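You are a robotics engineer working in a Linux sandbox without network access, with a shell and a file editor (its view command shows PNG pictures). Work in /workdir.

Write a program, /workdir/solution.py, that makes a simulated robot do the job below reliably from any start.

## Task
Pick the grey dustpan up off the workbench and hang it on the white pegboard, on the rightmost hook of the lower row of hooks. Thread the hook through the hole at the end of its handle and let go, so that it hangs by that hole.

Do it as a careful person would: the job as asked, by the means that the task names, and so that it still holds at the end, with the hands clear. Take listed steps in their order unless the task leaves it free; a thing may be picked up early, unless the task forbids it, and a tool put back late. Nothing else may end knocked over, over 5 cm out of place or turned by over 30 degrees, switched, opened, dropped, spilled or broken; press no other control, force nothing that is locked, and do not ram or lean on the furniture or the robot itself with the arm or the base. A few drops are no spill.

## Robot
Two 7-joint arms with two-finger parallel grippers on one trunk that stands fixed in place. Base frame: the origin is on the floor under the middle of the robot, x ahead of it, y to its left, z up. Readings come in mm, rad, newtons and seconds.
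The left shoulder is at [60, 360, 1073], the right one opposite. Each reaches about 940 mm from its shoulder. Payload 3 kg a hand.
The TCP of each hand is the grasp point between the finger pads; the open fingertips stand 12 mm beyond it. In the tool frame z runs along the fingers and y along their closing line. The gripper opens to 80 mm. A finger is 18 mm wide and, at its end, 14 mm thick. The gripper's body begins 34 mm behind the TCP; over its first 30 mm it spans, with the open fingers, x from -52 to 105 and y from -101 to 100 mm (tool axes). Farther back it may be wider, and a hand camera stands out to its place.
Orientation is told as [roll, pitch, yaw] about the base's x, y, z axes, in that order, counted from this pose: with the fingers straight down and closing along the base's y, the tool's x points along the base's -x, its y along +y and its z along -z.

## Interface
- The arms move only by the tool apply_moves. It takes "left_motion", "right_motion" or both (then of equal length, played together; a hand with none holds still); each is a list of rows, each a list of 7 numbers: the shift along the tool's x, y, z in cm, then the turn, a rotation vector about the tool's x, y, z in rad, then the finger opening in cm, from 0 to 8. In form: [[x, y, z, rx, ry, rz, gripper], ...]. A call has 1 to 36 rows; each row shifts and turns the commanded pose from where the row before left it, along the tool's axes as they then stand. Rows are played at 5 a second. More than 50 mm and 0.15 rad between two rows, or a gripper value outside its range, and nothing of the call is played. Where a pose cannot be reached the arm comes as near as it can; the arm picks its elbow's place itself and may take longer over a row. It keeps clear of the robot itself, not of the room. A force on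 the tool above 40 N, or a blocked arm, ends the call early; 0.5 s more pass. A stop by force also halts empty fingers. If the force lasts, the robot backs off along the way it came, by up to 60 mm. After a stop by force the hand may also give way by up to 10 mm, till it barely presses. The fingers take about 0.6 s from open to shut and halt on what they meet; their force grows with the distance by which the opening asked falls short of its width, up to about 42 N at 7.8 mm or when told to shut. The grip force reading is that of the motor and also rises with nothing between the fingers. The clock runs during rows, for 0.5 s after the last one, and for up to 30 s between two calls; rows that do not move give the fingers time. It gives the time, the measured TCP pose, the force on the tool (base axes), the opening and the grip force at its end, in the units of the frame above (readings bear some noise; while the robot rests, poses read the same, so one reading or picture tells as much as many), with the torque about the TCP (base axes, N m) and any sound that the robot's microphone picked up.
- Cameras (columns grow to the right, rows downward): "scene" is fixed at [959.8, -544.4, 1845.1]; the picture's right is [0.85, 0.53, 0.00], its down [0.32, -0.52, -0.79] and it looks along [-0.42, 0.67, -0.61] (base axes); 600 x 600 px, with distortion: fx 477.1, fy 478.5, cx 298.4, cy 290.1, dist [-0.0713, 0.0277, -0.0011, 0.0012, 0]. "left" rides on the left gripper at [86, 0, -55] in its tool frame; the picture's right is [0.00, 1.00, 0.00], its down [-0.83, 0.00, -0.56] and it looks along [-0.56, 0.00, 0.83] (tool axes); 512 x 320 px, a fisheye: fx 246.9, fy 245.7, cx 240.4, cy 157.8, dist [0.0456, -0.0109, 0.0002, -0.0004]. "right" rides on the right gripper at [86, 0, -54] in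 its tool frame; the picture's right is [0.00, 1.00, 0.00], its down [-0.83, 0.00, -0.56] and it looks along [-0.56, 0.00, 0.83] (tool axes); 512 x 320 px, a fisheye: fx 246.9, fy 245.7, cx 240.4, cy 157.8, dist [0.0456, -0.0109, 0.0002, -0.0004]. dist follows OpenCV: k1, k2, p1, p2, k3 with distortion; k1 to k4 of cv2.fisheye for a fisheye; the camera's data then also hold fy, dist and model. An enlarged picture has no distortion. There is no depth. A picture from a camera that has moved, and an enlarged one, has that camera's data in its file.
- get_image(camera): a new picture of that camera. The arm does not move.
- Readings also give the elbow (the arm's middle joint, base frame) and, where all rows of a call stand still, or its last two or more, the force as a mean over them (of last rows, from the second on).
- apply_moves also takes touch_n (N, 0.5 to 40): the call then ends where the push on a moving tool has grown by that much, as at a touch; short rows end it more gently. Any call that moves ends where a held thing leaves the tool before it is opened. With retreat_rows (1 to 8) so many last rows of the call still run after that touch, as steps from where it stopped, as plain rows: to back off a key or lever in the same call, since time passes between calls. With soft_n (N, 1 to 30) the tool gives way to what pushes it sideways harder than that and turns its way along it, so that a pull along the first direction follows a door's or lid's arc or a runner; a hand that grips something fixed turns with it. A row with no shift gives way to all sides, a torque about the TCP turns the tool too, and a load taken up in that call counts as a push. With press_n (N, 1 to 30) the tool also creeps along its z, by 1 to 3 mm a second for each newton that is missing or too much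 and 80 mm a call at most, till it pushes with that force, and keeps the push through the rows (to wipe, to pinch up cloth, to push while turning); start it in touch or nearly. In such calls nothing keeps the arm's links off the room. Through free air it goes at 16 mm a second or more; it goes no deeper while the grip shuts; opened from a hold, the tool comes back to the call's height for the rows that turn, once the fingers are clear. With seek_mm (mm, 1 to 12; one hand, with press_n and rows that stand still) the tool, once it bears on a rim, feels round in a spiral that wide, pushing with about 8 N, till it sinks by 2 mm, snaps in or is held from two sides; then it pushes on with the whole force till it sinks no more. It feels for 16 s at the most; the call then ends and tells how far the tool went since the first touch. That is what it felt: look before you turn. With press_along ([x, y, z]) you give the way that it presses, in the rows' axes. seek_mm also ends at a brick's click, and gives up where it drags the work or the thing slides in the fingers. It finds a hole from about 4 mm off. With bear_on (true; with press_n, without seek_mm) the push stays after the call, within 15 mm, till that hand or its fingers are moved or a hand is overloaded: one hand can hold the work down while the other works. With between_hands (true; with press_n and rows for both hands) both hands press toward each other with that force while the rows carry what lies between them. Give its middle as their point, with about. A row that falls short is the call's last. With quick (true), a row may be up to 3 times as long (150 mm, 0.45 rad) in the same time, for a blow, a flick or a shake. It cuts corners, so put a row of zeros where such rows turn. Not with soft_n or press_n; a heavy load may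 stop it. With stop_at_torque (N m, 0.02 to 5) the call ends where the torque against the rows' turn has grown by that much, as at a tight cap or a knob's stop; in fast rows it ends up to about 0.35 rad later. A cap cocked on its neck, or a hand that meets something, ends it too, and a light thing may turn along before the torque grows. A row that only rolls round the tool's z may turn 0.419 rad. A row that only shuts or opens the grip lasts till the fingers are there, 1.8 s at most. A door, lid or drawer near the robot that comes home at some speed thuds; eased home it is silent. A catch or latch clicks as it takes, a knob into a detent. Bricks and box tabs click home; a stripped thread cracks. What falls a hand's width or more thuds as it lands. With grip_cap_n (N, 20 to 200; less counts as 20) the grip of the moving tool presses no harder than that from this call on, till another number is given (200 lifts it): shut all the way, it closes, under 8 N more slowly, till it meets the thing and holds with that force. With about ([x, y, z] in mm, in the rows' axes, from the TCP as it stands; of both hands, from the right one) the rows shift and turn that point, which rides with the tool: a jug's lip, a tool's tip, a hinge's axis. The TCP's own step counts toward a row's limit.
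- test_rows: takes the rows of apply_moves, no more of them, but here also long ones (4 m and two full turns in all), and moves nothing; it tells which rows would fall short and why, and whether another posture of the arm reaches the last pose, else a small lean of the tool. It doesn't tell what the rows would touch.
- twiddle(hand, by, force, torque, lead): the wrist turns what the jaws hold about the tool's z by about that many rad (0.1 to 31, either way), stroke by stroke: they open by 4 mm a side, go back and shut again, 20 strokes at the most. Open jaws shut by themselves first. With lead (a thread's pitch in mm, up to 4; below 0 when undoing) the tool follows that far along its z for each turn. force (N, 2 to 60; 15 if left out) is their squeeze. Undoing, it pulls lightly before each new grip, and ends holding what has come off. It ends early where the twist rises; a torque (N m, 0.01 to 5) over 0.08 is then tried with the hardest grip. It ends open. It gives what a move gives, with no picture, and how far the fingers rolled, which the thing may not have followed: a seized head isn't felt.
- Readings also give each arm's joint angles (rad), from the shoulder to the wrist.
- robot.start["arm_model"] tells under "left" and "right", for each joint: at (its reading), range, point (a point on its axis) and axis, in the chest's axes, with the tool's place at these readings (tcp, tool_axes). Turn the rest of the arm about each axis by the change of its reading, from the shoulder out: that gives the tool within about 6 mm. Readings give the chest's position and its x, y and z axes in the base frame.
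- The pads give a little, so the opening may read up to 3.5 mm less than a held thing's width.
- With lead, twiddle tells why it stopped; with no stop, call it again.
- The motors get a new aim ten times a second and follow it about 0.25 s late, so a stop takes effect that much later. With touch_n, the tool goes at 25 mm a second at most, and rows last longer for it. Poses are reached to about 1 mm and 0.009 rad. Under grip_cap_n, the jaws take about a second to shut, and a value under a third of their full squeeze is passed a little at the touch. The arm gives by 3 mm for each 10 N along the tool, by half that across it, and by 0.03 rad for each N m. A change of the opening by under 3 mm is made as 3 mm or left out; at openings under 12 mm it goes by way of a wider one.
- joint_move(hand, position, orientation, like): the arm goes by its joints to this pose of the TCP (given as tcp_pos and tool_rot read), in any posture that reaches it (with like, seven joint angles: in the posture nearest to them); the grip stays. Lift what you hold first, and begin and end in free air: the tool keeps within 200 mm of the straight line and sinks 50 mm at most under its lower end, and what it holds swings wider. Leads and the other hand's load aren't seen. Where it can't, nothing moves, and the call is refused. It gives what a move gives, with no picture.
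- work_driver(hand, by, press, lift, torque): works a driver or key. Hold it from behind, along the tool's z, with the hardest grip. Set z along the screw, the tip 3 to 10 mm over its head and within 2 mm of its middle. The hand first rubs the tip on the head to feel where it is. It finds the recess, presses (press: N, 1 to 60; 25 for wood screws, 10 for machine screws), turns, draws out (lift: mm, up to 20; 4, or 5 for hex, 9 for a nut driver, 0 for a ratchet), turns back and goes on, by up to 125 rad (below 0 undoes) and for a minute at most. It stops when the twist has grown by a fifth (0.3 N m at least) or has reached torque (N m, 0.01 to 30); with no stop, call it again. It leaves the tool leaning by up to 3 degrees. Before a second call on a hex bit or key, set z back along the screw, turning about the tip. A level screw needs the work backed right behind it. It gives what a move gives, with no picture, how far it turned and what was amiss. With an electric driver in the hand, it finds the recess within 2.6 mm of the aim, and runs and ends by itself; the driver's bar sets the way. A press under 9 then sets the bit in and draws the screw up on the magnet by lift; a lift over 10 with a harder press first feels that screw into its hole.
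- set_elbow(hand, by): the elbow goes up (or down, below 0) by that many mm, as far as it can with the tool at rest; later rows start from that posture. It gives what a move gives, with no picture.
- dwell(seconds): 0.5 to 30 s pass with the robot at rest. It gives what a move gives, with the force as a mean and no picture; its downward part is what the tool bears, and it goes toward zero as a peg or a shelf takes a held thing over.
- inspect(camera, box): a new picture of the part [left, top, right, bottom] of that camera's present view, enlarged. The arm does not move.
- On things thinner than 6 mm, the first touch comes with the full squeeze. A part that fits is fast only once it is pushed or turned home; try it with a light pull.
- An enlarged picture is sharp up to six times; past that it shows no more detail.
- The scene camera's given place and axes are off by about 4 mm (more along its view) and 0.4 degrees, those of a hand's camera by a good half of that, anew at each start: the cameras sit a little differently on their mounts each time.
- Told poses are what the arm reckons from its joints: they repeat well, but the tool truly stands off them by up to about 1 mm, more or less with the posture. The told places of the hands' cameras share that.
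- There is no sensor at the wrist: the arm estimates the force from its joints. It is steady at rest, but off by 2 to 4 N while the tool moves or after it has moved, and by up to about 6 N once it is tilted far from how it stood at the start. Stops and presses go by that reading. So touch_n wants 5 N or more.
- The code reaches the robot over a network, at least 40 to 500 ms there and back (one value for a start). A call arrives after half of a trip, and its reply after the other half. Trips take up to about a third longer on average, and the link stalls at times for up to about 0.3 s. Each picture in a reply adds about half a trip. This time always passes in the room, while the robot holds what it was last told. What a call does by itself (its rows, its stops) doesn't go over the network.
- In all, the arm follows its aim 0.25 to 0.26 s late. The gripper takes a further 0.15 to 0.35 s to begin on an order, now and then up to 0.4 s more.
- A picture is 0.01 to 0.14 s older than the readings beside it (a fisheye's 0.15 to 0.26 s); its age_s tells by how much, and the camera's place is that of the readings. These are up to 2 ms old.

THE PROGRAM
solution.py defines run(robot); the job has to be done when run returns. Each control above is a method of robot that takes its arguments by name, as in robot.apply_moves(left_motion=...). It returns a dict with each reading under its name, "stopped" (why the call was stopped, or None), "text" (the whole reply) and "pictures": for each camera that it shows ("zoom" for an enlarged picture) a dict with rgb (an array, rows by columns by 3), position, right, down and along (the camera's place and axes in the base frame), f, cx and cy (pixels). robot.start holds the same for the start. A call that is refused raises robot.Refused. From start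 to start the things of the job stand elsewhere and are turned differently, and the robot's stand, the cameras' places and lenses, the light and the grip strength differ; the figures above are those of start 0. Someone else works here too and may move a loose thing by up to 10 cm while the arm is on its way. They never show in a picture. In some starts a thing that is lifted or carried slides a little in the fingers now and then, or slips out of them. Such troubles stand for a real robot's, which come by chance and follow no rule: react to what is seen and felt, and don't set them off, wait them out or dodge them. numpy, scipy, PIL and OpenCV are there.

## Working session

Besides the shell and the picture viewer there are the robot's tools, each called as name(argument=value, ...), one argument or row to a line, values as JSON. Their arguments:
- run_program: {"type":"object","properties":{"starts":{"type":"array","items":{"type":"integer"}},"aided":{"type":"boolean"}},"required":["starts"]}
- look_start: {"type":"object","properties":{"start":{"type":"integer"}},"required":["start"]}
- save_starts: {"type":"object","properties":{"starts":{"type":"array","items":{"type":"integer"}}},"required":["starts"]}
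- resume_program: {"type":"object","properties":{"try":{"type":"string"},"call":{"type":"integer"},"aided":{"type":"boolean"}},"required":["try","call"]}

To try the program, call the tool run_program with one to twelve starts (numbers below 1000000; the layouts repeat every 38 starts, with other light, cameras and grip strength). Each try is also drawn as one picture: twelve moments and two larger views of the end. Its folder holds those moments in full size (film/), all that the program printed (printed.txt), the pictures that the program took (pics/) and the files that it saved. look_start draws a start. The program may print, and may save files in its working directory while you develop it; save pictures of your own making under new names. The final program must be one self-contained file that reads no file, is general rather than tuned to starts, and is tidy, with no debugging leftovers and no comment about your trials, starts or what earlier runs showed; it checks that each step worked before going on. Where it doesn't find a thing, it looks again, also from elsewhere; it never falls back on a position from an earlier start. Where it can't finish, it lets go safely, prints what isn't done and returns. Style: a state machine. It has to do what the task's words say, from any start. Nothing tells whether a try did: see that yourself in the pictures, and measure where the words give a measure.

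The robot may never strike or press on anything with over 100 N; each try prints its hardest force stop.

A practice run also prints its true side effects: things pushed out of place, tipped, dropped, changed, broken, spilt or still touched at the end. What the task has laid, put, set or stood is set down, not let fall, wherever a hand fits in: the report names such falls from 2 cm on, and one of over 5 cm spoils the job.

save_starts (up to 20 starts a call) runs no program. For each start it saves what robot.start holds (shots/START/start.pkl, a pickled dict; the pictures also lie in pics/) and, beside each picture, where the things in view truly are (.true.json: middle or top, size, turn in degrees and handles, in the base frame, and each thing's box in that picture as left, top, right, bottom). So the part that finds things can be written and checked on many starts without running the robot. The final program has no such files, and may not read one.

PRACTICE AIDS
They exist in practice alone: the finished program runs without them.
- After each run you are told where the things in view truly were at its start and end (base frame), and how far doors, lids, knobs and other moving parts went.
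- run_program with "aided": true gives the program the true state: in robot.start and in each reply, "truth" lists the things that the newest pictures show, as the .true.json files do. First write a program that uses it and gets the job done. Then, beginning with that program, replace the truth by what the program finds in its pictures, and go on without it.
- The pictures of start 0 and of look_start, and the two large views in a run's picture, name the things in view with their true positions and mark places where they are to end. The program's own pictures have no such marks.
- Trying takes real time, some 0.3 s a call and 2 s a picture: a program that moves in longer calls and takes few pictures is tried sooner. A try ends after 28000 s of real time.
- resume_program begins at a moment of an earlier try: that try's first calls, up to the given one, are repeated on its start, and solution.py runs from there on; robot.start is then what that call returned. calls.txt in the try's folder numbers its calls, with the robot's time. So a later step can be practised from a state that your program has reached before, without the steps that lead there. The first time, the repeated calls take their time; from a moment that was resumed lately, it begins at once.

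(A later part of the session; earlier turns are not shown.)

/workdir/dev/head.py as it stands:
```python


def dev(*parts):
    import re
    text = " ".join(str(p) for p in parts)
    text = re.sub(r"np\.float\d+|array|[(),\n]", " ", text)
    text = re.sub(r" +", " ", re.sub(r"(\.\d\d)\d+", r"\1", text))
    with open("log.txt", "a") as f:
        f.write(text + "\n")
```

```bash
cd /workdir && python3 dev/sum.py 028
```

```text
82 F44 dr 0.69 hk 3 0.59 mg 1 ly 0.95 mv 13 held 0.71 lean [20, 18] tr 24.0 sg [0.37, 0.4] hm 1.7 ins [-1.11, -8.13, 14.65] thF 7 hang [0.67] {'plan': 3, 'reach': 2, 'grasp': 2, 'lift': 2, 'carry': 2, 'seek_pan': 2} stops 0 ref 0 OK
83 F38 dr 0.77 hk 3 0.6 mg 23 ly 1.52 mv 8 held 0.67 lean [13, 12] tr 40.0 sg [0.42, 0.45] hm 2.0 ins [1.01, -6.87, 15.77] thF 7 hang [0.61] {'plan': 2, 'reach': 2, 'grasp': 2, 'lift': 2} stops 0 ref 0 OK
85 F31 dr 0.74 hk 3 0.58 mg 25 ly 1.46 mv 8 held 0.67 lean [20, 22] tr 40.0 sg [0.33, 0.28, 0.34, 0.34] hm 2.4 ins [-0.09, -7.24, 15.64] thF 6 hang [0.62] {'align': 2, 'insert': 2, 'thread': 2} stops 1 ref 0 OK
86 F35 dr 0.79 hk 3 0.61 mg 25 ly 1.36 mv 3 held 0.72 lean [20, 20] tr 40.0 sg [0.43, 0.45] hm 0.8 ins [0.91, -6.59, 13.52] thF 6 hang [0.62] {} stops 0 ref 0 OK
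87 F22 dr 0.76 hk 3 0.63 mg 14 ly 1.52 mv 4 held 0.73 lean [20, 18] tr 40.0 sg [0.35, 0.4, 0.34, 0.36] hm 0.7 ins [-0.47, -8.38, 14.14] thF 5 hang [0.68] {'align': 2, 'insert': 2, 'thread': 2} stops 1 ref 0 OK
89 F43 dr 0.77 hk 3 0.6 mg 25 ly 1.56 mv 5 held 0.74 lean [20, 20] tr 40.0 sg [0.39, 0.38, 0.38, 0.4, 0.38, 0.39, 0.36, 0.4] hm 0.5 ins [-0.21, -5.52, 12.91] thF 3 hang [0.63] {'plan': 2, 'reach': 2, 'grasp': 2, 'lift': 2, 'carry': 2, 'align': 4, 'insert': 4, 'back_out': 3} stops 0 ref 0 OK
90 F32 dr 0.77 hk 3 0.53 mg 25 ly 1.61 mv 6 held 0.7 lean [20, 19] tr 40.0 sg [0.37, 0.37] hm 1.9 ins [1.24, -4.92, 13.48] thF 5 hang [0.61] {} stops 0 ref 0 OK
91 F22 dr 0.8 hk 3 0.6 mg 25 ly 1.03 mv 9 held 0.72 lean [13, 11] tr 34.0 sg [0.32, 0.42] hm 0.8 ins [-1.62, -6.12, 13.26] thF 2 hang [0.62] {} stops 0 ref 0 OK
92 F31 dr 0.72 hk 3 0.6 mg 25 ly 1.57 mv 6 held 0.72 lean [19, 17] tr 40.0 sg [0.42, 0.44] hm 0.8 ins [0.5, -3.72, 12.18] thF 2 hang [0.65] {} stops 0 ref 0 OK
94 F38 dr 0.76 hk 3 0.56 mg 25 ly 1.55 mv 7 held 0.75 lean [19, 19] tr 40.0 sg [0.36, 0.4] hm 2.6 ins [0.25, -3.82, 12.24] thF 1 hang [0.64] {'plan': 2, 'reach': 2, 'grasp': 2, 'lift': 2} stops 1 ref 0 OK
95 F36 dr 0.73 hk 3 0.61 mg 25 ly 1.49 mv 5 held 0.71 lean [20, 19] tr 40.0 sg [0.41, 0.42] hm 1.6 ins [0.33, -5.88, 12.44] thF 4 hang [0.64] {'plan': 2, 'reach': 2, 'grasp': 2, 'lift': 2} stops 1 ref 0 OK
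96 F25 dr 0.78 hk 3 0.59 mg 8 ly 1.52 mv 9 held 0.7 lean [20, 20] tr 40.0 sg [0.34, 0.39] hm 0.3 ins [1.42, -8.5, 14.23] thF 5 hang [0.65] {} stops 0 ref 0 OK
```

```bash
cd /workdir/runs; for s in 89 85 87; do echo "### $s"; cut -c1-170 028_start$s/log.txt | sed -n '/== align/,/== let_go/p' | grep -v '^held\|^sight\|^transport\|astray\|^lying\|^moved\|^squeeze\|^swing' | head -42; done
```

```text
### 89
== align 111.3
 grip [-75.96 0.59 -9.08] lean 20.11 hole [ 0.49 -19.07 31.79] F [ 2.33 -0.22 -1.5 ] lag [-0.58 2.23 -3.13]
 hook moved [0.02 0.1 0.16]
 grip [-76.13 0.72 -8.99] lean 20.07 hole [ -0.71 -14.46 26.29] F [ 2.05 -0.08 -0.7 ] lag [-1.2 2.42 -3.03]
 hook moved [-0.14 0.43 -0.07]
== insert 117.9
 grip [-76.35 0.63 -8.83] lean 20.01 hole [-0.93 -3.92 10. ] F [ 2.4 0.14 -1.2 ] lag [-0.58 2.18 -3.74]
insert: the hook's tip did not enter the hole
== back_out 121.8
 grip [-76.06 0.7 -8.94] lean 19.75 hole [ -0.55 -65.81 59.47] F [ 3.4 0.56 -1.3 ] lag [-0.85 2.64 -3.6 ]
== align 128.2
 grip [-76.02 0.33 -9.03] lean 19.93 hole [ -0.59 -19.51 31.72] F [ 2.19 -0.08 -0.8 ] lag [-0.74 1.84 -2.9 ]
 hook moved [-0.28 -0.16 -0.11]
 grip [-76.18 0.86 -8.82] lean 19.83 hole [ -0.33 -14.46 25.6 ] F [ 1.49 0.35 -1.1 ] lag [-1.32 2.29 -3.74]
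 hook moved [0.37 0.1 0.02]
== insert 134.8
 grip [-76.05 0.59 -8.63] lean 19.90 hole [-0.94 -4.1 9.87] F [ 1.63 -0.22 -1.5 ] lag [-0.82 2.18 -3.55]
insert: the hook's tip did not enter the hole
== back_out 138.7
 grip [-75.89 0.24 -8.88] lean 19.63 hole [ -0.78 -66.53 60.29] F [ 1.41 -0.57 0.4 ] lag [-0.63 2.11 -2.78]
== align 145.2
 grip [-76.36 0.54 -8.73] lean 19.88 hole [ 0.28 -18.52 31.28] F [ 2.9 -0.36 -1.3 ] lag [-0.53 2.02 -3.43]
 hook moved [-0.07 0.02 0.16]
 grip [-76.17 0.52 -8.79] lean 19.84 hole [ -0.01 -15.24 26.12] F [ 2.83 0.56 -1.6 ] lag [-0.32 2.05 -3.13]
 hook moved [ 0.06 -0.33 -0.02]
== insert 152.1
 grip [-75.98 0.6 -8.62] lean 19.77 hole [-1.12 -4.27 9.88] F [ 3.11 -0.01 -0.9 ] lag [-1.27 2.11 -3.71]
insert: the hook's tip did not enter the hole
== back_out 156.1
 grip [-76.04 0.42 -8.99] lean 19.46 hole [ -0.67 -65.87 60.2 ] F [ 2.12 1.41 -1.3 ] lag [-0.76 2.53 -3.11]
== put_back 162.5
 grip [-76.01 0.32 -9.04] lean 19.47 hole [ -0.74 -65.94 60.21] F [ 2.34 1.2 -1.2 ] lag [-0.76 2.53 -3.1 ]
 grip [-75.95 0.37 -9.04] lean 19.38 hole [ 98.24 -138.17 -18.5 ] F [ 1.91 -0.08 -2.3 ] lag [-0.09 1.94 -2.07]
 grip [-75.91 0.78 -9.13] lean 19.25 hole [ 163.35 -227.78 -92.77] F [ 2.62 0.77 -0.5 ] lag [-0.08 1.79 -1.57]
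 grip [-76.02 0.5 -9.02] lean 19.17 hole [ 197.31 -323.96 -162.01] F [ 2.47 -0.5 0.6 ] lag [ 0.6 1.22 -0.85]
 grip [-76.14 0.34 -9.04] lean 19.17 hole [ 204.01 -417.85 -224.02] F [ 3.04 1.05 -1.5 ] lag [ 1.21 0.74 -0.41]
== seek_pan 199.8
[ [0.27 0.83 0.52] [0.25 0.35 0.39] [0.28 0.67 0.32] [0.11 0.31 0.32] ]
== plan 200.9
pick 32.08 25.0 -75.0 19.99 19.99 35.60 [ 0.72 -0.01 0.03 2.09 -0.98 1.39 -1.07] [ 0.47 -0.22 -0.5 1.73 -0.95 1. -1.89]
== reach 200.9
== grasp 213.9
### 85
== align 109.7
 grip [-76.85 -0.95 -6.64] lean 20.09 hole [ 0.8 -24.24 36.3 ] F [ 1.07 -2.19 -1.9 ] lag [-0.39 -2.78 1.82]
 hook moved [ 0.22 -0.5 2.29]
 grip [-76.9 -1.04 -6.74] lean 20.08 hole [ 0.13 -19.46 30.84] F [ 1.35 -2.19 -0.4 ] lag [-0.49 -2.37 1.47]
 hook moved [ 0.09 -0.2 -0.11]
== insert 116.3
 grip [-76.85 -1.1 -6.58] lean 20.07 hole [-0.33 -8.88 15.02] F [ 0.29 -1.55 -2.3 ] lag [-0.35 -2.65 1.44]
== thread 120.0
stopped: stopped in row 18 left hand : the force on the tool changed by as much as was asked; the commanded pose now lies on the row's line as far along as the tool got 5
thread: the dustpan met something at the hook
== back_out 124.6
 grip [-76.78 -0.91 -7.37] lean 22.28 hole [ -0.74 -66.93 59.8 ] F [ 0. -0.42 -3.1 ] lag [-0.09 -1.1 0.62]
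== align 133.5
 grip [-76.53 -1.17 -6.94] lean 22.41 hole [ 1.01 -22.75 34.65] F [-1.33 -3.89 -1.3 ] lag [-0.09 -0.83 1.03]
 hook moved [-0.45 1.29 -1.9 ]
 grip [-76.5 -1.07 -7.23] lean 22.49 hole [ 0.45 -18.18 30.02] F [ 0.22 -2.47 0. ] lag [-0.51 -0.71 0.89]
 hook moved [-0.1 0.02 -0.1 ]
== insert 140.1
 grip [-76.72 -1.15 -7.35] lean 22.61 hole [-0.09 -7.24 15.64] F [-0.91 -2.9 -1.8 ] lag [ 0.08 -1.17 1.84]
== thread 143.8
 grip [-76.61 -1.12 -7.98] lean 22.49 hole [ 0.15 12.51 1.34] F [-1.05 -4.03 -4. ] lag [ 0.4 -0.69 1.46]
== let_go 153.1
### 87
== align 119.4
 grip [-74.09 0.68 -7.31] lean 20.57 hole [ 1. -20.3 32. ] F [-0.22 -1.91 -2.2 ] lag [ 0.88 2.9 -1.56]
 hook moved [0.38 0.43 0.43]
 grip [-74.18 0.91 -7.37] lean 20.52 hole [ 1.18 -15.11 26.95] F [ 0.13 -1.98 -2.6 ] lag [ 0.75 3.08 -1.71]
 hook moved [ 0.13 -0.04 0.03]
== insert 126.8
 grip [-74.36 0.72 -7.17] lean 16.89 hole [ 0.54 -6.08 15.49] F [ 0.35 -1.63 -2.3 ] lag [ 0.53 3.09 -1.72]
== thread 131.1
stopped: stopped in row 11 left hand : the force on the tool changed by as much as was asked; the commanded pose now lies on the row's line as far along as the tool got 5
thread: the dustpan met something at the hook
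== back_out 134.9
 grip [-73.92 1.23 -8.04] lean 17.61 hole [ -0.01 -74.17 65.05] F [ 0.21 -1.2 -2.5 ] lag [ 0.15 -2. -0.01]
== align 142.9
 grip [-74.26 1.04 -7.7 ] lean 17.64 hole [ -0.22 -24.26 34.57] F [-1.14 -1.41 -1.9 ] lag [-0.21 -2.22 0.47]
 hook moved [0.05 0.43 0.24]
 grip [-74.28 1.14 -7.54] lean 17.62 hole [ -0.17 -19.73 29.57] F [-1.14 -1.27 -2.3 ] lag [-0.69 -2.05 0.76]
 hook moved [-0.01 -0.03 -0.21]
== insert 150.4
 grip [-74.12 1.01 -7.62] lean 17.67 hole [-0.47 -8.38 14.14] F [-0.78 -0.78 -2.1 ] lag [-0.59 -1.99 0.47]
== thread 154.8
 grip [-73.58 0.99 -7.95] lean 17.70 hole [-0.83 11.47 0.36] F [ 0.91 -3.19 -4. ] lag [-0.45 -2.12 1.01]
== let_go 163.9
```

```bash
cd /workdir/runs; cut -c1-230 028_start82/log.txt | sed -n '/== lift/,/== align/p' | grep -v '^held' | head -50; for s in 83 94 95; do grep -B3 -A1 "^dropped" 028_start$s/log.txt | cut -c1-420; done
```

```text
== lift 98.1
 grip [-75.64 -0.11 -8.37] lean 19.96 hole [ 385.3 -410.11 -408.56] F [-1.41 -0. -3.6 ] lag [-0.87 0.61 0.53]
== carry 101.0
hang margins 25.0 25.0 [-0.71 -0.16 0.54 1.6 -0.5 1.08 -2.19]
transport [31. 22. 46. 60. 79. 93. 99. 96. 96. 98. 97. 93. 92. 91. 90. 90. 90. 90. 73. 60. 52. 47. 43. 40.] [0. 0. 0. 0. 0. 0. 0. 0. 0. 0. 0. 0. 0. 0. 0. 0. 0. 0. 0. 0. 0. 0. 0. 0.]
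dropped: time_s: 105.6 left_tcp_pos: [672.2 133.2 1013.3] left_tool_rot: [0.01 0.42 3.06] left_ft_force: [-1.2 0.3 0.1] left_ft_torque: [-0.17 -0.22 0.09] left_gripper_width: 0.0 left_gripper_force: 33.8 left_joint angles: [-0.41 
carry: the dustpan slipped out of the fingers
== recover 105.6
== seek_pan 115.7
[ [0.53 0.3 0.43] [0.18 0.2 0.34] ]
== plan 116.9
slide 47359 25.0 'left' -0.46 [[ -0.98 -0. 0.17 -60. ] [ -0. 1. 0. 0. ] [ -0.17 -0. -0.98 -6.58]] [-73.34 -33.49 0. ] [ 0. 0. -9.47] 
plan: the handle is out of reach
== seek_pan 116.9
[ [0.35 0.33 0.61] [0.18 0.21 0.36] ]
== plan 128.6
pick 2.87 0.55 -75.0 19.99 19.99 0.0 [-0.27 0.37 0.7 2. -0.6 0.59 -2.43] [-0.46 -0.15 0.31 1.6 -0.54 1.09 -2.16]
slide 48839 25.0 'left' -1.88 [[ -0.98 -0. 0.17 -60. ] [ -0. 1. 0. 0. ] [ -0.17 -0. -0.98 -6.58]] [-26.29 47. 0. ] [0. 0. 9.47] 
== reach 128.6
lying [0.38 0.55] 0.53
moved 11.04 0.02 
== grasp 150.7
lying [0.48 0.51] 0.45
moved 4.39 0.00 
squeeze 22.0 44.3 [-4.5 3.8 4.6]
== lift 163.2
 grip [-73.37 0.48 -15.86] lean 16.56 hole [ 375.91 -354.05 -390.69] F [ 0.85 -0.85 -3. ] lag [-0.12 0.03 -0.31]
 grip [-73.49 0.43 -15.87] lean 16.55 hole [ 375.88 -354. -390.66] F [ 0.85 -0.85 -3. ] lag [-0.19 -0.04 -0.31]
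== carry 168.0
hang margins 25.0 25.0 [-0.47 -0.11 0.32 1.55 -0.5 1.14 -2.2 ]
transport [24. 31. 50. 64. 91. 93. 95. 83. 72. 62. 53. 45. 50. 52. 56. 61. 66. 72. 93. 86. 63. 51. 45. 40.] [0. 0. 0. 0. 0. 0. 0. 0. 0. 0. 0. 0. 0. 0. 0. 0. 0. 0. 0. 0. 0. 0. 0. 0.]
 astray 2.99 [-0.53 0.1 0.49 1.96 -0.55 0.53 -2.27] [-0.44 0.1 0.4 1.95 -0.53 0.53 -2.29]
 grip [-73.15 0.58 -15.4 ] lean 16.56 hole [ 167.9 -72.35 -206.61] F [-0.42 -0.85 -2.5 ] lag [-1.22 -1.21 0.96]
 astray 2.90 [-0.42 -0.02 0.55 1.79 -0.52 0.74 -2.22] [-0.42 -0.01 0.55 1.79 -0.52 0.74 -2.23]
 grip [-73.12 0.56 -15.5 ] lean 16.34 hole [ 230.61 -156.68 -71.32] F [-1.13 -0.14 -1.9 ] lag [-0.89 -1.14 0.69]
 astray 2.46 [-0.43 -0.02 0.52 1.63 -0.5 0.93 -2.23] [-0.39 -0.02 0.48 1.63 -0.5 0.93 -2.23]
 grip [-73.08 0.88 -15.74] lean 16.42 hole [ 182.18 -126.81 -3.4 ] F [ 0.07 -0.07 -2.4 ] lag [-0.8 -0.96 0.42]
 astray 3.32 [-0.53 -0.12 0.37 1.56 -0.49 1.13 -2.2 ] [-0.47 -0.11 0.32 1.55 -0.5 1.14 -2.2 ]
 grip [-73.3 0.52 -15.71] lean 16.37 hole [ -0.48 -70.02 63.65] F [-0.71 -0.71 -4.9 ] lag [-0.76 -1.49 0.4 ]
== align 191.3
moved 0.46 0.00 
squeeze 22.0 37.9 [ 1.9 -0.2 -1. ]
== lift 92.4
dropped: time_s: 94.7 left_tcp_pos: [651.4 -19.4 1019.7] left_tool_rot: [-0.00 0.48 2.54] left_ft_force: [-0.6 0.5 0.9] left_ft_torque: [0.09 0.28 -0.06] left_gripper_width: 0.0 left_gripper_force: 29.6 left_joint angles: [-0.26 0.51 0.89 1.89 -0.74 0.51 -2.68] left_elbow: [270.1 350.0 1322.8] right_tcp_pos: [329.9 -440.1 1449.8] right_tool_rot: [-0.00 -0.00 0.00] right_ft_force: [-0.1 0.9 -1.8] right_ft_torque: [-0.
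lift: the dustpan slipped out of the fingers
moved 0.57 0.00 
squeeze 22.0 38.4 [-2.1 1.2 0.4]
== lift 82.0
dropped: time_s: 83.8 left_tcp_pos: [480.1 79.4 997.0] left_tool_rot: [0.0 0.64 -2.38] left_ft_force: [-0.8 2.3 0.2] left_ft_torque: [-0.34 -0.11 0.03] left_gripper_width: 0.0 left_gripper_force: 29.2 left_joint angles: [-0.58 -0.06 1.34 2.34 -0.76 0.92 -1.12] left_elbow: [103.1 291.8 1390.1] right_tcp_pos: [330.5 -438.5 1449.3] right_tool_rot: [-0.00 0.0 -0.00] right_ft_force: [-0.4 1.2 -2.0] right_ft_torque: [-0.14
lift: the dustpan slipped out of the fingers
moved 0.07 0.00 
squeeze 22.0 36.5 [-0.7 0.3 0.9]
== lift 111.9
dropped: time_s: 113.5 left_tcp_pos: [488.8 -36.5 978.2] left_tool_rot: [0.00 0.56 -1.35] left_ft_force: [-0.1 1.1 -1.8] left_ft_torque: [-0.02 0.08 -0.05] left_gripper_width: 0.0 left_gripper_force: 28.3 left_joint angles: [0.52 0.53 0.38 1.56 -0.42 1.61 -0.34] left_elbow: [239.9 217.9 1304.9] right_tcp_pos: [330.2 -438.9 1449.7] right_tool_rot: [-0.00 0.0 0.00] right_ft_force: [-1.6 -1.7 1.9] right_ft_torque: [0.05
lift: the dustpan slipped out of the fingers
```

```bash
cd /workdir && ls && ls src dev && wc -l src/* && cat dev/build.sh
```

```text
dev
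pics
runs
shots
solution.py
src
start0
dev:
a.jpg
aided.py
aided0.py
build.sh
env.py
head.py
lib.py
m.py
sheet.py
sheet0.jpg
sheet1.jpg
sheet2.jpg
sheet3.jpg
sum.py
t1.py
t10.py
t11.py
t12.py
t13.py
t14.py
t15.py
t16.py
t17.py
t18.py
t19.py
t2.py
t20.py
t21.py
t22.py
t23.py
t24.py
t25.py
t26.py
t27.py
t28.py
t29.py
t3.py
t30.py
t31.py
t32.py
t33.py
t34.py
t35.py
t36.py
t4.py
t5.py
t6.py
t7.py
t8.py
t9.py
x.py
x_once.py
x_watch.py

src:
10_geometry.py
20_shapes.py
30_arm.py
40_plan.py
50_camera.py
55_edges.py
60_find.py
70_rig.py
75_room.py
80_job.py
   93 src/10_geometry.py
  115 src/20_shapes.py
  100 src/30_arm.py
  141 src/40_plan.py
   90 src/50_camera.py
  149 src/55_edges.py
  372 src/60_find.py
  145 src/70_rig.py
  231 src/75_room.py
  413 src/80_job.py
 1849 total
#!/bin/bash
# build.sh [final | extra.py ...]
cd /workdir
if [ "$1" = final ]; then cat src/*.py | grep -v '# DEV' > solution.py
else { cat src/*.py | sed -E '/# DEV/ s/\bprint\(/dev(/' | sed -E 's/^( *)print\((f?".*)\)$/\1print(\2); dev(\2)/'; cat dev/head.py; for f in "$@"; do cat $f; done; } > solution.py; fi
python3 -c "import solution" && rm -rf __pycache__
```

```bash
cd /workdir && cat src/70_rig* src/80_job*
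```

```text
# ------------------------------------------------------------------ the robot

class Setback(Exception):
    """A step has not worked."""


class Dropped(Setback):
    """The dustpan has left the fingers."""


FULL_PER_EMPTY_GRIP = 1.27


class Rig:
    """The robot's controls in terms of poses, with the latest readings."""

    def __init__(self, robot):
        self.robot = robot
        self.reading = robot.start
        self.arms = {hand: Arm(robot.start, hand) for hand in HANDS}
        self.aim = {hand: self.tool(hand) for hand in HANDS}
        self.opening = dict.fromkeys(HANDS, 80.0)
        self.mount_error = dict.fromkeys(HANDS + ("scene",), np.eye(4))
        self.holder = None

    def tool(self, hand):
        rot = Rotation.from_euler("xyz", self.reading[hand + "_tool_rot"]).as_matrix() @ FINGERS_DOWN
        return pose(rot, self.reading[hand + "_tcp_pos"])

    def joints(self, hand):
        return np.array(self.reading[hand + "_joint angles"])

    def width(self, hand):
        return self.reading[hand + "_gripper_width"]

    def force(self, hand):
        return np.array(self.reading[hand + "_ft_force"])

    def body(self, hand, with_camera=True):
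        """Balls that cover the arm and its hand as they stand."""
        in_tool = np.vstack([HAND_BALLS if with_camera else HAND_BALLS[:-1], finger_balls(self.width(hand))])
        own = self.arms[hand].shape(self.joints(hand), in_tool[:0])
        return np.vstack([np.c_[own[0][0], own[1]], np.c_[apply(self.tool(hand), in_tool[:, :3]), in_tool[:, 3]]])

    def note(self, reading):
        self.reading = reading
        if self.holder and self.width(self.holder) < 0.6 * HANDLE_WIDTH:
            print("dropped:", reading["text"][:900])  # DEV
            self.aim[self.holder] = self.tool(self.holder)
            self.holder = None
            raise Dropped("the dustpan slipped out of the fingers")

    def rest(self, seconds):
        self.note(self.robot.dwell(seconds=seconds))

    def follow(self, hand, poses, **options):
        """Plays one row for each pose. False if the arm was stopped or fell short."""
        steps = [inverse(a) @ b for a, b in zip([self.aim[hand], *poses], poses)]
        rows = [[float(v) for v in (*step[:3, 3] / 10, *rotvec(step[:3, :3]), self.opening[hand] / 10)]
                for step in steps]
        for first in range(0, len(rows), 36):
            self.note(self.robot.apply_moves(**{hand + "_motion": rows[first:first + 36]}, **options))
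            self.aim[hand] = poses[min(first + 36, len(rows)) - 1]
            dist, angle = gap(self.aim[hand], self.tool(hand))
            if self.reading["stopped"] or dist > 12 or angle > 0.12:
                print("stopped:", self.reading["stopped"], dist, angle)  # DEV
                self.aim[hand] = self.tool(hand)
                return False
        return True

    def glide(self, hand, targets, step=30, angle=0.1, **options):
        """Goes straight from target to target, in rows of at most this step and angle."""
        corners = [self.aim[hand], *np.reshape(targets, (-1, 4, 4))]
        return self.follow(hand, np.vstack([between(a, b, step, angle) for a, b in zip(corners, corners[1:])]), **options)

    def open_to(self, hand, opening):
        self.opening[hand] = opening
        if self.holder == hand:
            self.holder = None
        self.follow(hand, [self.aim[hand]] * 4)

    def squeeze(self, hand):
        """Shuts the fingers and gives their force."""
        self.opening[hand] = 0.0
        self.follow(hand, [self.aim[hand]] * 7)
        print("squeeze", self.width(hand), self.reading[hand + "_gripper_force"], self.force(hand))  # DEV
        return self.reading[hand + "_gripper_force"]

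    def astray(self, hand, posture):
        """How far the arm's links stand from where they would in this posture."""
        planned, reached = self.arms[hand].shape(np.array([posture, self.joints(hand)]), HAND_BALLS)[0][:, 4:]
        return np.linalg.norm(planned - reached, axis=1).max()

    def take_posture(self, hand, posture, target):
        """Goes by the joints to a target nearby. False if the arm was stopped or took another posture."""
        angles = Rotation.from_matrix(target[:3, :3] @ FINGERS_DOWN).as_euler("xyz")
        try:
            self.note(self.robot.joint_move(hand=hand, position=target[:3, 3].tolist(),
                                            orientation=angles.tolist(), like=posture.tolist()))
            self.aim[hand] = self.tool(hand)
            arrived = not self.reading["stopped"]
        except self.robot.Refused:
            print("refused", self.joints(hand), posture)  # DEV
            arrived = self.glide(hand, target)
        if not arrived or self.astray(hand, posture) >= 45: print("swing stopped:", self.reading["stopped"], self.joints(hand), posture)  # DEV
        return arrived and self.astray(hand, posture) < 45

    def swing(self, hand, path, target):
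        """Goes by the joints along a path of postures that ends at the target. False if it did not get there."""
        pieces = np.vstack([np.linspace(a, b, 2 + int(np.abs(b - a).max() / 0.55))[1:] for a, b in zip(path, path[1:])])
        poses = [*self.arms[hand].tools(pieces)[:-1], target]
        return all(self.take_posture(hand, posture, goal) for posture, goal in zip(pieces, poses))

    def convey(self, hand, postures, poses):
        """Glides through the tool poses of these postures, and brings the elbow back to them if it has drifted."""
        if not self.glide(hand, poses, 25, 0.09):
            return False
        print("  astray", self.astray(hand, postures[-1]), self.joints(hand), postures[-1])  # DEV
        return self.astray(hand, postures[-1]) < 30 or self.take_posture(hand, postures[-1], poses[-1])

    def view(self, camera, picture):
        cover = np.vstack([self.body(hand, with_camera=hand != camera) for hand in HANDS])
        return View(picture, cover, self.mount_error[camera])

    def picture(self, camera):
        return self.view(camera, self.robot.get_image(camera=camera)["pictures"][camera])

    def enlarge(self, camera, box):
        return self.view(camera, self.robot.inspect(camera=camera, box=[int(v) for v in box])["pictures"]["zoom"])

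    def close_up(self, hand, points):
        """The hand camera's whole picture at rest, and an enlarged one of the square round these points."""
        self.rest(0.5)
        whole = self.picture(hand)
        pixels = np.clip(whole.project(points), 0, whole.size)
        side = np.clip(np.ptp(pixels, axis=0).max(), 60, whole.size.min())
        corner = np.clip((pixels.min(0) + pixels.max(0) - side) / 2, 0, whole.size - side)
        return [whole, self.enlarge(hand, (*corner, *(corner + side)))]

    def panorama(self, hand):
        """Enlarged pictures of all that the hand's camera sees clear of the fingers."""
        self.rest(0.5)
        return [self.enlarge(hand, (left, 5, left + 205, 210)) for left in (0, 145, 290)]


# ------------------------------------------------------------------ the job

MOST_VISITS = 8
PARKING = {"left": pose(FINGERS_DOWN, (330, 400, 1450)), "right": pose(FINGERS_DOWN, (330, -440, 1450))}

# Where to look for the board (hand, heading in degrees), for its hooks (camera's place in the board
# frame), at the hook (bearing and elevation in degrees) and for the dustpan (x, y on the bench).
GLANCES = [("left", 15), ("left", 55), ("left", -25), ("right", 0), ("right", -45), ("left", 90)]
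STATIONS = [(-205, -383, 182), (-290, -350, 215), (-150, -330, 230), (-230, -440, 150)]
BEARINGS = [(-40, 20), (-10, 55), (35, 25), (20, 45), (-30, 40), (25, 5), (-25, 5)]
LOOKOUTS = [(480, 0), (400, -330), (480, 300), (680, -250), (720, 100)]

HOOK_MIDDLE = np.array([-11.0, 30, 3])
ROUND_THE_HOOK = lattice([-45, 25], [-25, HOOK_OUT], [-20, 32])
ROUND_THE_HOLE = lattice([20, -40], [-30, 30], [0])
ROUND_THE_HANDLE = lattice([25, -130], [-20, 20], [0])


class Job:
    """The state machine. Each state does one step, checks it and returns the next state."""

    def __init__(self, robot):
        self.rig = Rig(robot)
        self.room = Room(self.rig)
        self.visits = Counter()
        self.hanger = self.pick = self.held = self.swing = None
        self.trail = []
        self.misses = 0
        self.trouble = ""

    def run(self):
        state = self.survey
        while state:
            self.visits[state] += 1
            if self.visits[state] > MOST_VISITS:
                state = self.give_up
            print("==", state.__name__, self.rig.reading["time_s"])  # DEV
            try:
                state = state()
            except Setback as setback:
                self.trouble = str(setback)
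                print(f"{state.__name__}: {setback}")
                state = self.after_setback(state, setback)

    def after_setback(self, state, setback):
        if isinstance(setback, Dropped):
            return self.let_go if self.trail else self.recover
        if self.rig.holder:
            return self.back_out if self.trail else self.put_back
        return {self.measure_hook: self.choose_hook, self.plan: self.seek_pan, self.reach: self.seek_pan,
                self.grasp: self.recover}.get(state, state)

    def nth(self, state, choices):
        """Another of the choices for each visit to a state."""
        return choices[(self.visits[state] - 1) % len(choices)]

    # -------------------------------------------------------------- shared steps

    def travel(self, hand, target, goals=None):
        """Takes the empty hand through free air to the target, in one of the goal postures if any are given."""
        rig = self.rig
        space = self.room.space(hand, rig.width(hand))
        choices = space.best_postures(target, rig.joints(hand)) if goals is None else goals
        for _ in range(3):
            if rig.swing(hand, self.route(space, hand, choices), target):
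                return
            if goals is None and gap(rig.tool(hand), target)[0] < 5:
                return
        raise Setback(f"the {hand} arm was stopped on its way")

    def route(self, space, hand, goals):
        for goal in goals[:3]:
            path = space.route(self.rig.joints(hand), goal)
            if path is not None:
                return path
        raise Setback(f"the {hand} arm found no free way")

    def transport(self, target, goals):
        """Carries the dustpan through free air, leg by leg. False if it shifted in the fingers on the way."""
        rig, hand, held = self.rig, self.hanger, self.held
        space = self.room.space(hand, rig.width(hand), held)
        postures = space.along(self.route(space, hand, goals)[None], 6)[0, 1:]
        print("transport", space.clearance(postures).round(), space.tipping(postures).round())  # DEV
        poses = np.array([*space.arm.tools(postures[:-1]), target])
        for leg in np.array_split(np.arange(len(poses)), 4):
            if not rig.convey(hand, postures[leg], poses[leg]):
                return False
            self.sight_held()
            distance, angle = gap(held, self.held)
            if distance > 8 or angle > 5 * DEG:
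                return False
        return True

    def park(self, hand):
        if gap(self.rig.aim[hand], PARKING[hand])[0] > 20:
            self.travel(hand, PARKING[hand])

    def study_bench(self, views):
        room = self.room
        if room.drill is None:
            room.drill = find_drill(views)
        pan = find_pan(views)
        if pan is not None:
            room.pan = pan
            room.bench_views.extend(views)
        return pan is not None

    def study_board(self, views):
        """Finds the board with its lower right corner, and gives its size."""
        found = find_board(views)
        if found is None:
            raise Setback("the pegboard is not in view")
        board, *size = found
        past_edges = apply(board, [(70, 0, 150), (-100, 0, -50)])
        if not np.any([view.shows(past_edges) for view in views], 0).all():
            raise Setback("the pegboard's lower right corner is not in view")
        self.room.board = board
        return size

    def sight_lying(self, hand):
        """Looks at the handle from close by, and gives how far the dustpan is from where it was."""
        room = self.room
        pan = sight_pan(room.pan, self.rig.close_up(hand, apply(room.pan, ROUND_THE_HANDLE)))
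        if pan is None:
            raise Setback("the dustpan is no longer where it was")
        moved, room.pan = gap(room.pan, pan), pan
        print("moved", moved)  # DEV
        return moved

    def sight_held(self):
        """Looks how the dustpan sits in the fingers, and gives the enlarged picture."""
        rig, hand = self.rig, self.hanger
        for _ in range(3):
            views = rig.close_up(hand, apply(rig.tool(hand) @ self.held, ROUND_THE_HOLE))
            held = fit_held_pan(self.held, rig.tool(hand), views)
            if held is not None:
                moved, self.held = gap(self.held, held)[0], held
                print("  grip", inverse(held)[:3, 3], "lean", lean_of(inverse(held)) / DEG, "hole", apply(inverse(self.room.hook) @ rig.tool(hand), held[:3, 3]), "F", rig.force(hand) @ self.room.hook[:3, :3], "lag", (apply(rig.tool(hand), held[:3, 3]) - apply(rig.aim[hand], held[:3, 3])) @ self.room.hook[:3, :3])  # DEV
                if moved < 8:
                    return views[-1]
        raise Setback("the handle's hole is not in view")

    def at_hook(self):
        """The held dustpan in the hook frame."""
        return inverse(self.room.hook) @ self.rig.tool(self.hanger) @ self.held

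    def ease(self, pans, step):
        """Takes the held dustpan gently through these poses in the hook frame, noting the way back."""
        rig, hand = self.rig, self.hanger
        targets = self.room.hook @ np.reshape(pans, (-1, 4, 4)) @ inverse(self.held)
        self.trail.extend(targets)
        if not rig.glide(hand, targets, step, step / 75, touch_n=15):
            del self.trail[np.argmin([gap(way, rig.tool(hand))[0] for way in self.trail]) + 1:]
            raise Setback("the dustpan met something at the hook")

    def release(self, hand):
        """Opens the fingers round the handle of the lying dustpan and raises them."""
        self.rig.open_to(hand, width_in(self.pick.grip) + PLAY)
        self.rig.glide(hand, above(self.rig.aim[hand]), 20, touch_n=15)

    # -------------------------------------------------------------- states: finding the hook

    def survey(self):
        pictures = self.rig.robot.start["pictures"]
        self.study_bench([self.rig.view(camera, pictures[camera]) for camera in ("scene", *HANDS)])
        return self.seek_board

    def seek_board(self):
        rig = self.rig
        hand, heading = self.nth(self.seek_board, GLANCES)
        raised = turn(Z, heading * DEG) @ turn(Y, -45 * DEG) @ pose(FINGERS_DOWN)
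        rig.glide(hand, pose(raised[:3, :3], rig.aim[hand][:3, 3]), 30, 0.12)
        views = rig.panorama(hand)
        if self.room.drill is None:
            self.room.drill = find_drill(views)
        self.study_board(views)
        return self.get_ready

    def get_ready(self):
        rig, corner = self.rig, self.room.board[:3, 3]
        self.hanger = min(HANDS, key=lambda hand: np.linalg.norm(rig.arms[hand].shoulder - corner))
        self.park(other(self.hanger))
        self.room.lever = LEVER_PER_NEWTON * FULL_PER_EMPTY_GRIP * rig.squeeze(self.hanger)
        print("lever", self.room.lever, self.hanger)  # DEV
        rig.open_to(self.hanger, 80)
        return self.choose_hook

    def choose_hook(self):
        room, views = self.room, []
        eye = apply(room.board, self.nth(self.choose_hook, STATIONS))
        for elevation in (-5 * DEG, 28 * DEG):
            ahead = room.board[:3, :3] @ (0, np.cos(elevation), np.sin(elevation))
            self.travel(self.hanger, looking_at(eye + ahead, eye, -Z))
            views += self.rig.panorama(self.hanger)
        size = self.study_board(views)
        prongs = find_prongs(room.board, size, views)
        print("prongs", size, prongs.round().tolist())  # DEV
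        bend = last_of_lowest_row(prongs)
        if bend is None:
            raise Setback("no row of hooks is in view")
        room.hook = room.board @ shift(*bend)
        return self.measure_hook

    def measure_hook(self):
        rig, room, hand = self.rig, self.room, self.hanger
        space, views = room.space(hand, rig.width(hand)), []
        rig.mount_error[hand] = np.eye(4)
        for bearing, elevation in BEARINGS:
            facing = room.hook @ shift(*HOOK_MIDDLE) @ turn(Z, bearing * DEG) @ turn(X, -elevation * DEG)
            targets = [looking_at(facing[:3, 3], apply(facing, -distance * Y), Z) for distance in (175, 195, 215)]
            target = next((target for target in targets if len(space.best_postures(target, rig.joints(hand)))), None)
            if target is not None:
                print("bearing", bearing, elevation, gap(target @ HAND_EYE, facing)[0])  # DEV
                self.travel(hand, target)
                views.append(rig.close_up(hand, apply(room.hook, ROUND_THE_HOOK))[-1])
            if len(views) == 3:
                break
        found = fit_hook(room.hook, views) if len(views) > 1 else None
        if found is None:
            raise Setback("the hook does not show clearly from close by")
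        room.hook, rig.mount_error[hand] = found
        room.board = room.hook @ shift(*apply(inverse(room.hook), room.board[:3, 3]) * (1, 0, 1) + HOOK_OUT * Y)
        print("hook at", room.hook[:3, 3], rotvec(room.hook[:3, :3]) / DEG)  # DEV
        return self.seek_pan if room.pan is None else self.plan

    # -------------------------------------------------------------- states: taking the dustpan

    def seek_pan(self):
        rig, room = self.rig, self.room
        spots = LOOKOUTS if room.pan is None else [apply(room.pan, -PAN_MIDDLE)[:2], *LOOKOUTS]
        self.misses += 1
        if self.misses > 1:
            spot = np.array([*spots[(self.misses - 2) % len(spots)], BENCH_TOP])
            hand = self.hanger if spot[1] * rig.arms[self.hanger].shoulder[1] > -1e5 else other(self.hanger)
            self.park(other(hand))
            self.travel(hand, *room.lookout(hand, spot))
        rig.rest(0.5)
        if not self.study_bench([rig.picture(camera) for camera in ("scene", *HANDS)]):
            raise Setback("the dustpan is not in view on the bench")
        self.misses = 0
        return self.plan

    def plan(self):
        picks = [self.room.plan_pick(self.hanger)]
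        if not picks[0] or picks[0].margin < ENOUGH and self.visits[self.slide] < 2:
            picks.append(self.room.plan_slide(self.hanger))
        picks = [pick for pick in picks if pick and pick.margin > 0]
        if not picks:
            raise Setback("the handle is out of reach")
        self.pick = max(picks, key=lambda pick: pick.margin)
        return self.reach

    def reach(self):
        hand = self.pick.hand
        self.park(other(hand))
        self.rig.open_to(hand, 80)
        self.travel(hand, above(self.room.pan @ self.pick.grip)[-1], self.pick.postures)
        distance, angle = self.sight_lying(hand)
        return self.plan if distance > 15 or angle > 5 * DEG else self.grasp

    def grasp(self):
        rig, room, hand, grip = self.rig, self.room, self.pick.hand, self.pick.grip
        rig.open_to(hand, width_in(grip) + PLAY)
        if not rig.glide(hand, above(room.pan @ grip, [32]), 15, touch_n=12):
            raise Setback("the hand met something over the handle")
        self.sight_lying(hand)
        if not rig.glide(hand, above(room.pan @ grip, [28, 0]), 8, touch_n=12):
            raise Setback("the fingers met something at the handle")
        rig.squeeze(hand)
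        if abs(rig.width(hand) - width_in(grip)) > 5:
            raise Setback("the fingers did not close on the handle")
        rig.holder, self.held = hand, inverse(grip)
        return self.lift if self.pick.lifts else self.slide

    def slide(self):
        rig, room, hand = self.rig, self.room, self.pick.hand
        rig.glide(hand, room.pan @ self.pick.way @ self.pick.grip, 10, 0.05, touch_n=12)
        room.pan = rig.tool(hand) @ self.held
        self.release(hand)
        return self.seek_pan

    def lift(self):
        if not self.rig.glide(self.hanger, self.room.pan @ self.pick.way @ self.pick.grip, 15, 0.05):
            raise Setback("the dustpan met something as it rose")
        self.sight_held()
        return self.carry

    def carry(self):
        room, hand, grip = self.room, self.hanger, inverse(self.held)
        goals, margins = room.hanging_postures(hand, grip)
        if not hangable(grip) or not (margins > 0).any():
            raise Setback("the dustpan cannot be hung as it sits in the fingers")
        worth = (margins - 2 * np.linalg.norm(goals - self.rig.joints(hand), axis=1)
                 - 2 * self.rig.arms[hand].awkwardness(goals))
        print("hang margins", margins.max(), margins[worth.argmax()], goals[worth.argmax()])  # DEV
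        best = goals[np.argsort(-worth)[:(margins > 0).sum()]]
        return self.align if self.transport(room.hook @ arrival(grip, room.lever) @ grip, best) else self.carry

    # -------------------------------------------------------------- states: hanging it

    def align(self):
        rig, room, hand = self.rig, self.room, self.hanger
        self.swing = entry_swing(inverse(self.held), room.lever)
        print("swing", self.swing / DEG)  # DEV
        self.trail = [rig.aim[hand]]
        for height, reach in ((21, 5), (14, 2.5), (14, 2.5)):
            self.ease(in_line_with_tip(height, self.swing, self.held), 10)
            zoom = self.sight_held()
            hook = sight_hook(room.hook, zoom, rig.tool(hand) @ self.held, reach)
            if hook is not None:
                print("  hook moved", apply(inverse(room.hook), hook[:3, 3]))  # DEV
                moved, room.hook = gap(room.hook, hook)[0], hook
                if height < 20 and moved < 1:
                    break
        if not hangable(inverse(self.held)):
            raise Setback("the dustpan has tipped too far in the fingers")
        return self.insert

    def insert(self):
        way = [over_tip(height, self.swing) for height in (12, 6, 0, -5)]
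        self.ease(way, 3)
        self.sight_held()
        if gap(self.at_hook(), way[-1])[0] > 3.5:
            raise Setback("the hook's tip did not enter the hole")
        return self.thread

    def thread(self):
        self.ease(threading(self.swing)[1:], 3)
        self.sight_held()
        if not on_wire(self.at_hook()[:3, 3], 4):
            raise Setback("the hole did not get round the hook's bend")
        return self.let_go

    def let_go(self):
        rig, hand = self.rig, self.hanger
        self.trail = []
        for opening in (28, 50):
            rig.open_to(hand, opening)
        back = rig.aim[hand] @ shift(0, 0, -50)
        rig.glide(hand, back, 10, touch_n=15)
        rig.glide(hand, pose(pos=-100 * self.room.hook[:3, 1]) @ rig.aim[hand], 20)
        rig.rest(2)
        return self.check

    def check(self):
        rig, room, hand = self.rig, self.room, self.hanger
        for bearing in (None, -20, 25):
            if bearing is not None:
                eye = apply(room.hook @ turn(Z, bearing * DEG), (0, -330, 30))
                self.travel(hand, looking_at(apply(room.hook, -60 * Z), eye, Z))
            pan = fit_hanging_pan(room.hook, rig.close_up(hand, apply(room.hook, lattice([-60, 60], [0], [30, -130]))))
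            if pan is not None:
                room.pan = pan
                return self.finish
        print("check: the dustpan does not hang on the hook")
        return self.seek_pan

    def finish(self):
        try:
            self.park(self.hanger)
        except Setback as setback:
            print(f"finish: {setback}")
        print("Done: the dustpan hangs by its hole on the rightmost hook of the lower row.")

    # -------------------------------------------------------------- states: after a setback

    def recover(self):
        self.release(self.pick.hand)
        self.rig.open_to(self.pick.hand, 80)
        self.rig.rest(1)
        return self.seek_pan

    def back_out(self):
        self.rig.glide(self.hanger, self.trail[::-1], 4, 0.05)
        self.trail = []
        self.sight_held()
        return self.align if hangable(inverse(self.held)) and self.visits[self.back_out] % 3 else self.put_back

    def put_back(self):
        rig, hand = self.rig, self.hanger
        try:
            self.sight_held()
        except Dropped:
            raise
        except Setback:
            self.held = inverse(TIPPED_GRIP)
        way, goals = self.room.lowering(self.pick, inverse(self.held))
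        distances = [gap(step, rig.tool(hand))[0] for step in way]
        if min(distances) < 80:
            way = way[np.argmin(distances):]
        elif not self.transport(way[0], goals):
            return self.put_back
        if not rig.glide(hand, way, 10, 0.05, touch_n=25) and gap(rig.tool(hand), way[-1])[0] > 12:
            raise Setback("the dustpan met something on its way down")
        self.release(hand)
        return self.seek_pan

    def give_up(self):
        try:
            if self.trail:
                self.back_out()
            if self.rig.holder:
                self.put_back()
        except Setback as setback:
            print(f"give_up: {setback}")
        print(f"Not done: the dustpan is not hung on its hook, as {self.trouble or 'the steps did not hold'}.")


def run(robot):
    np.set_printoptions(precision=2, suppress=True, linewidth=170)  # DEV
    Job(robot).run()
```

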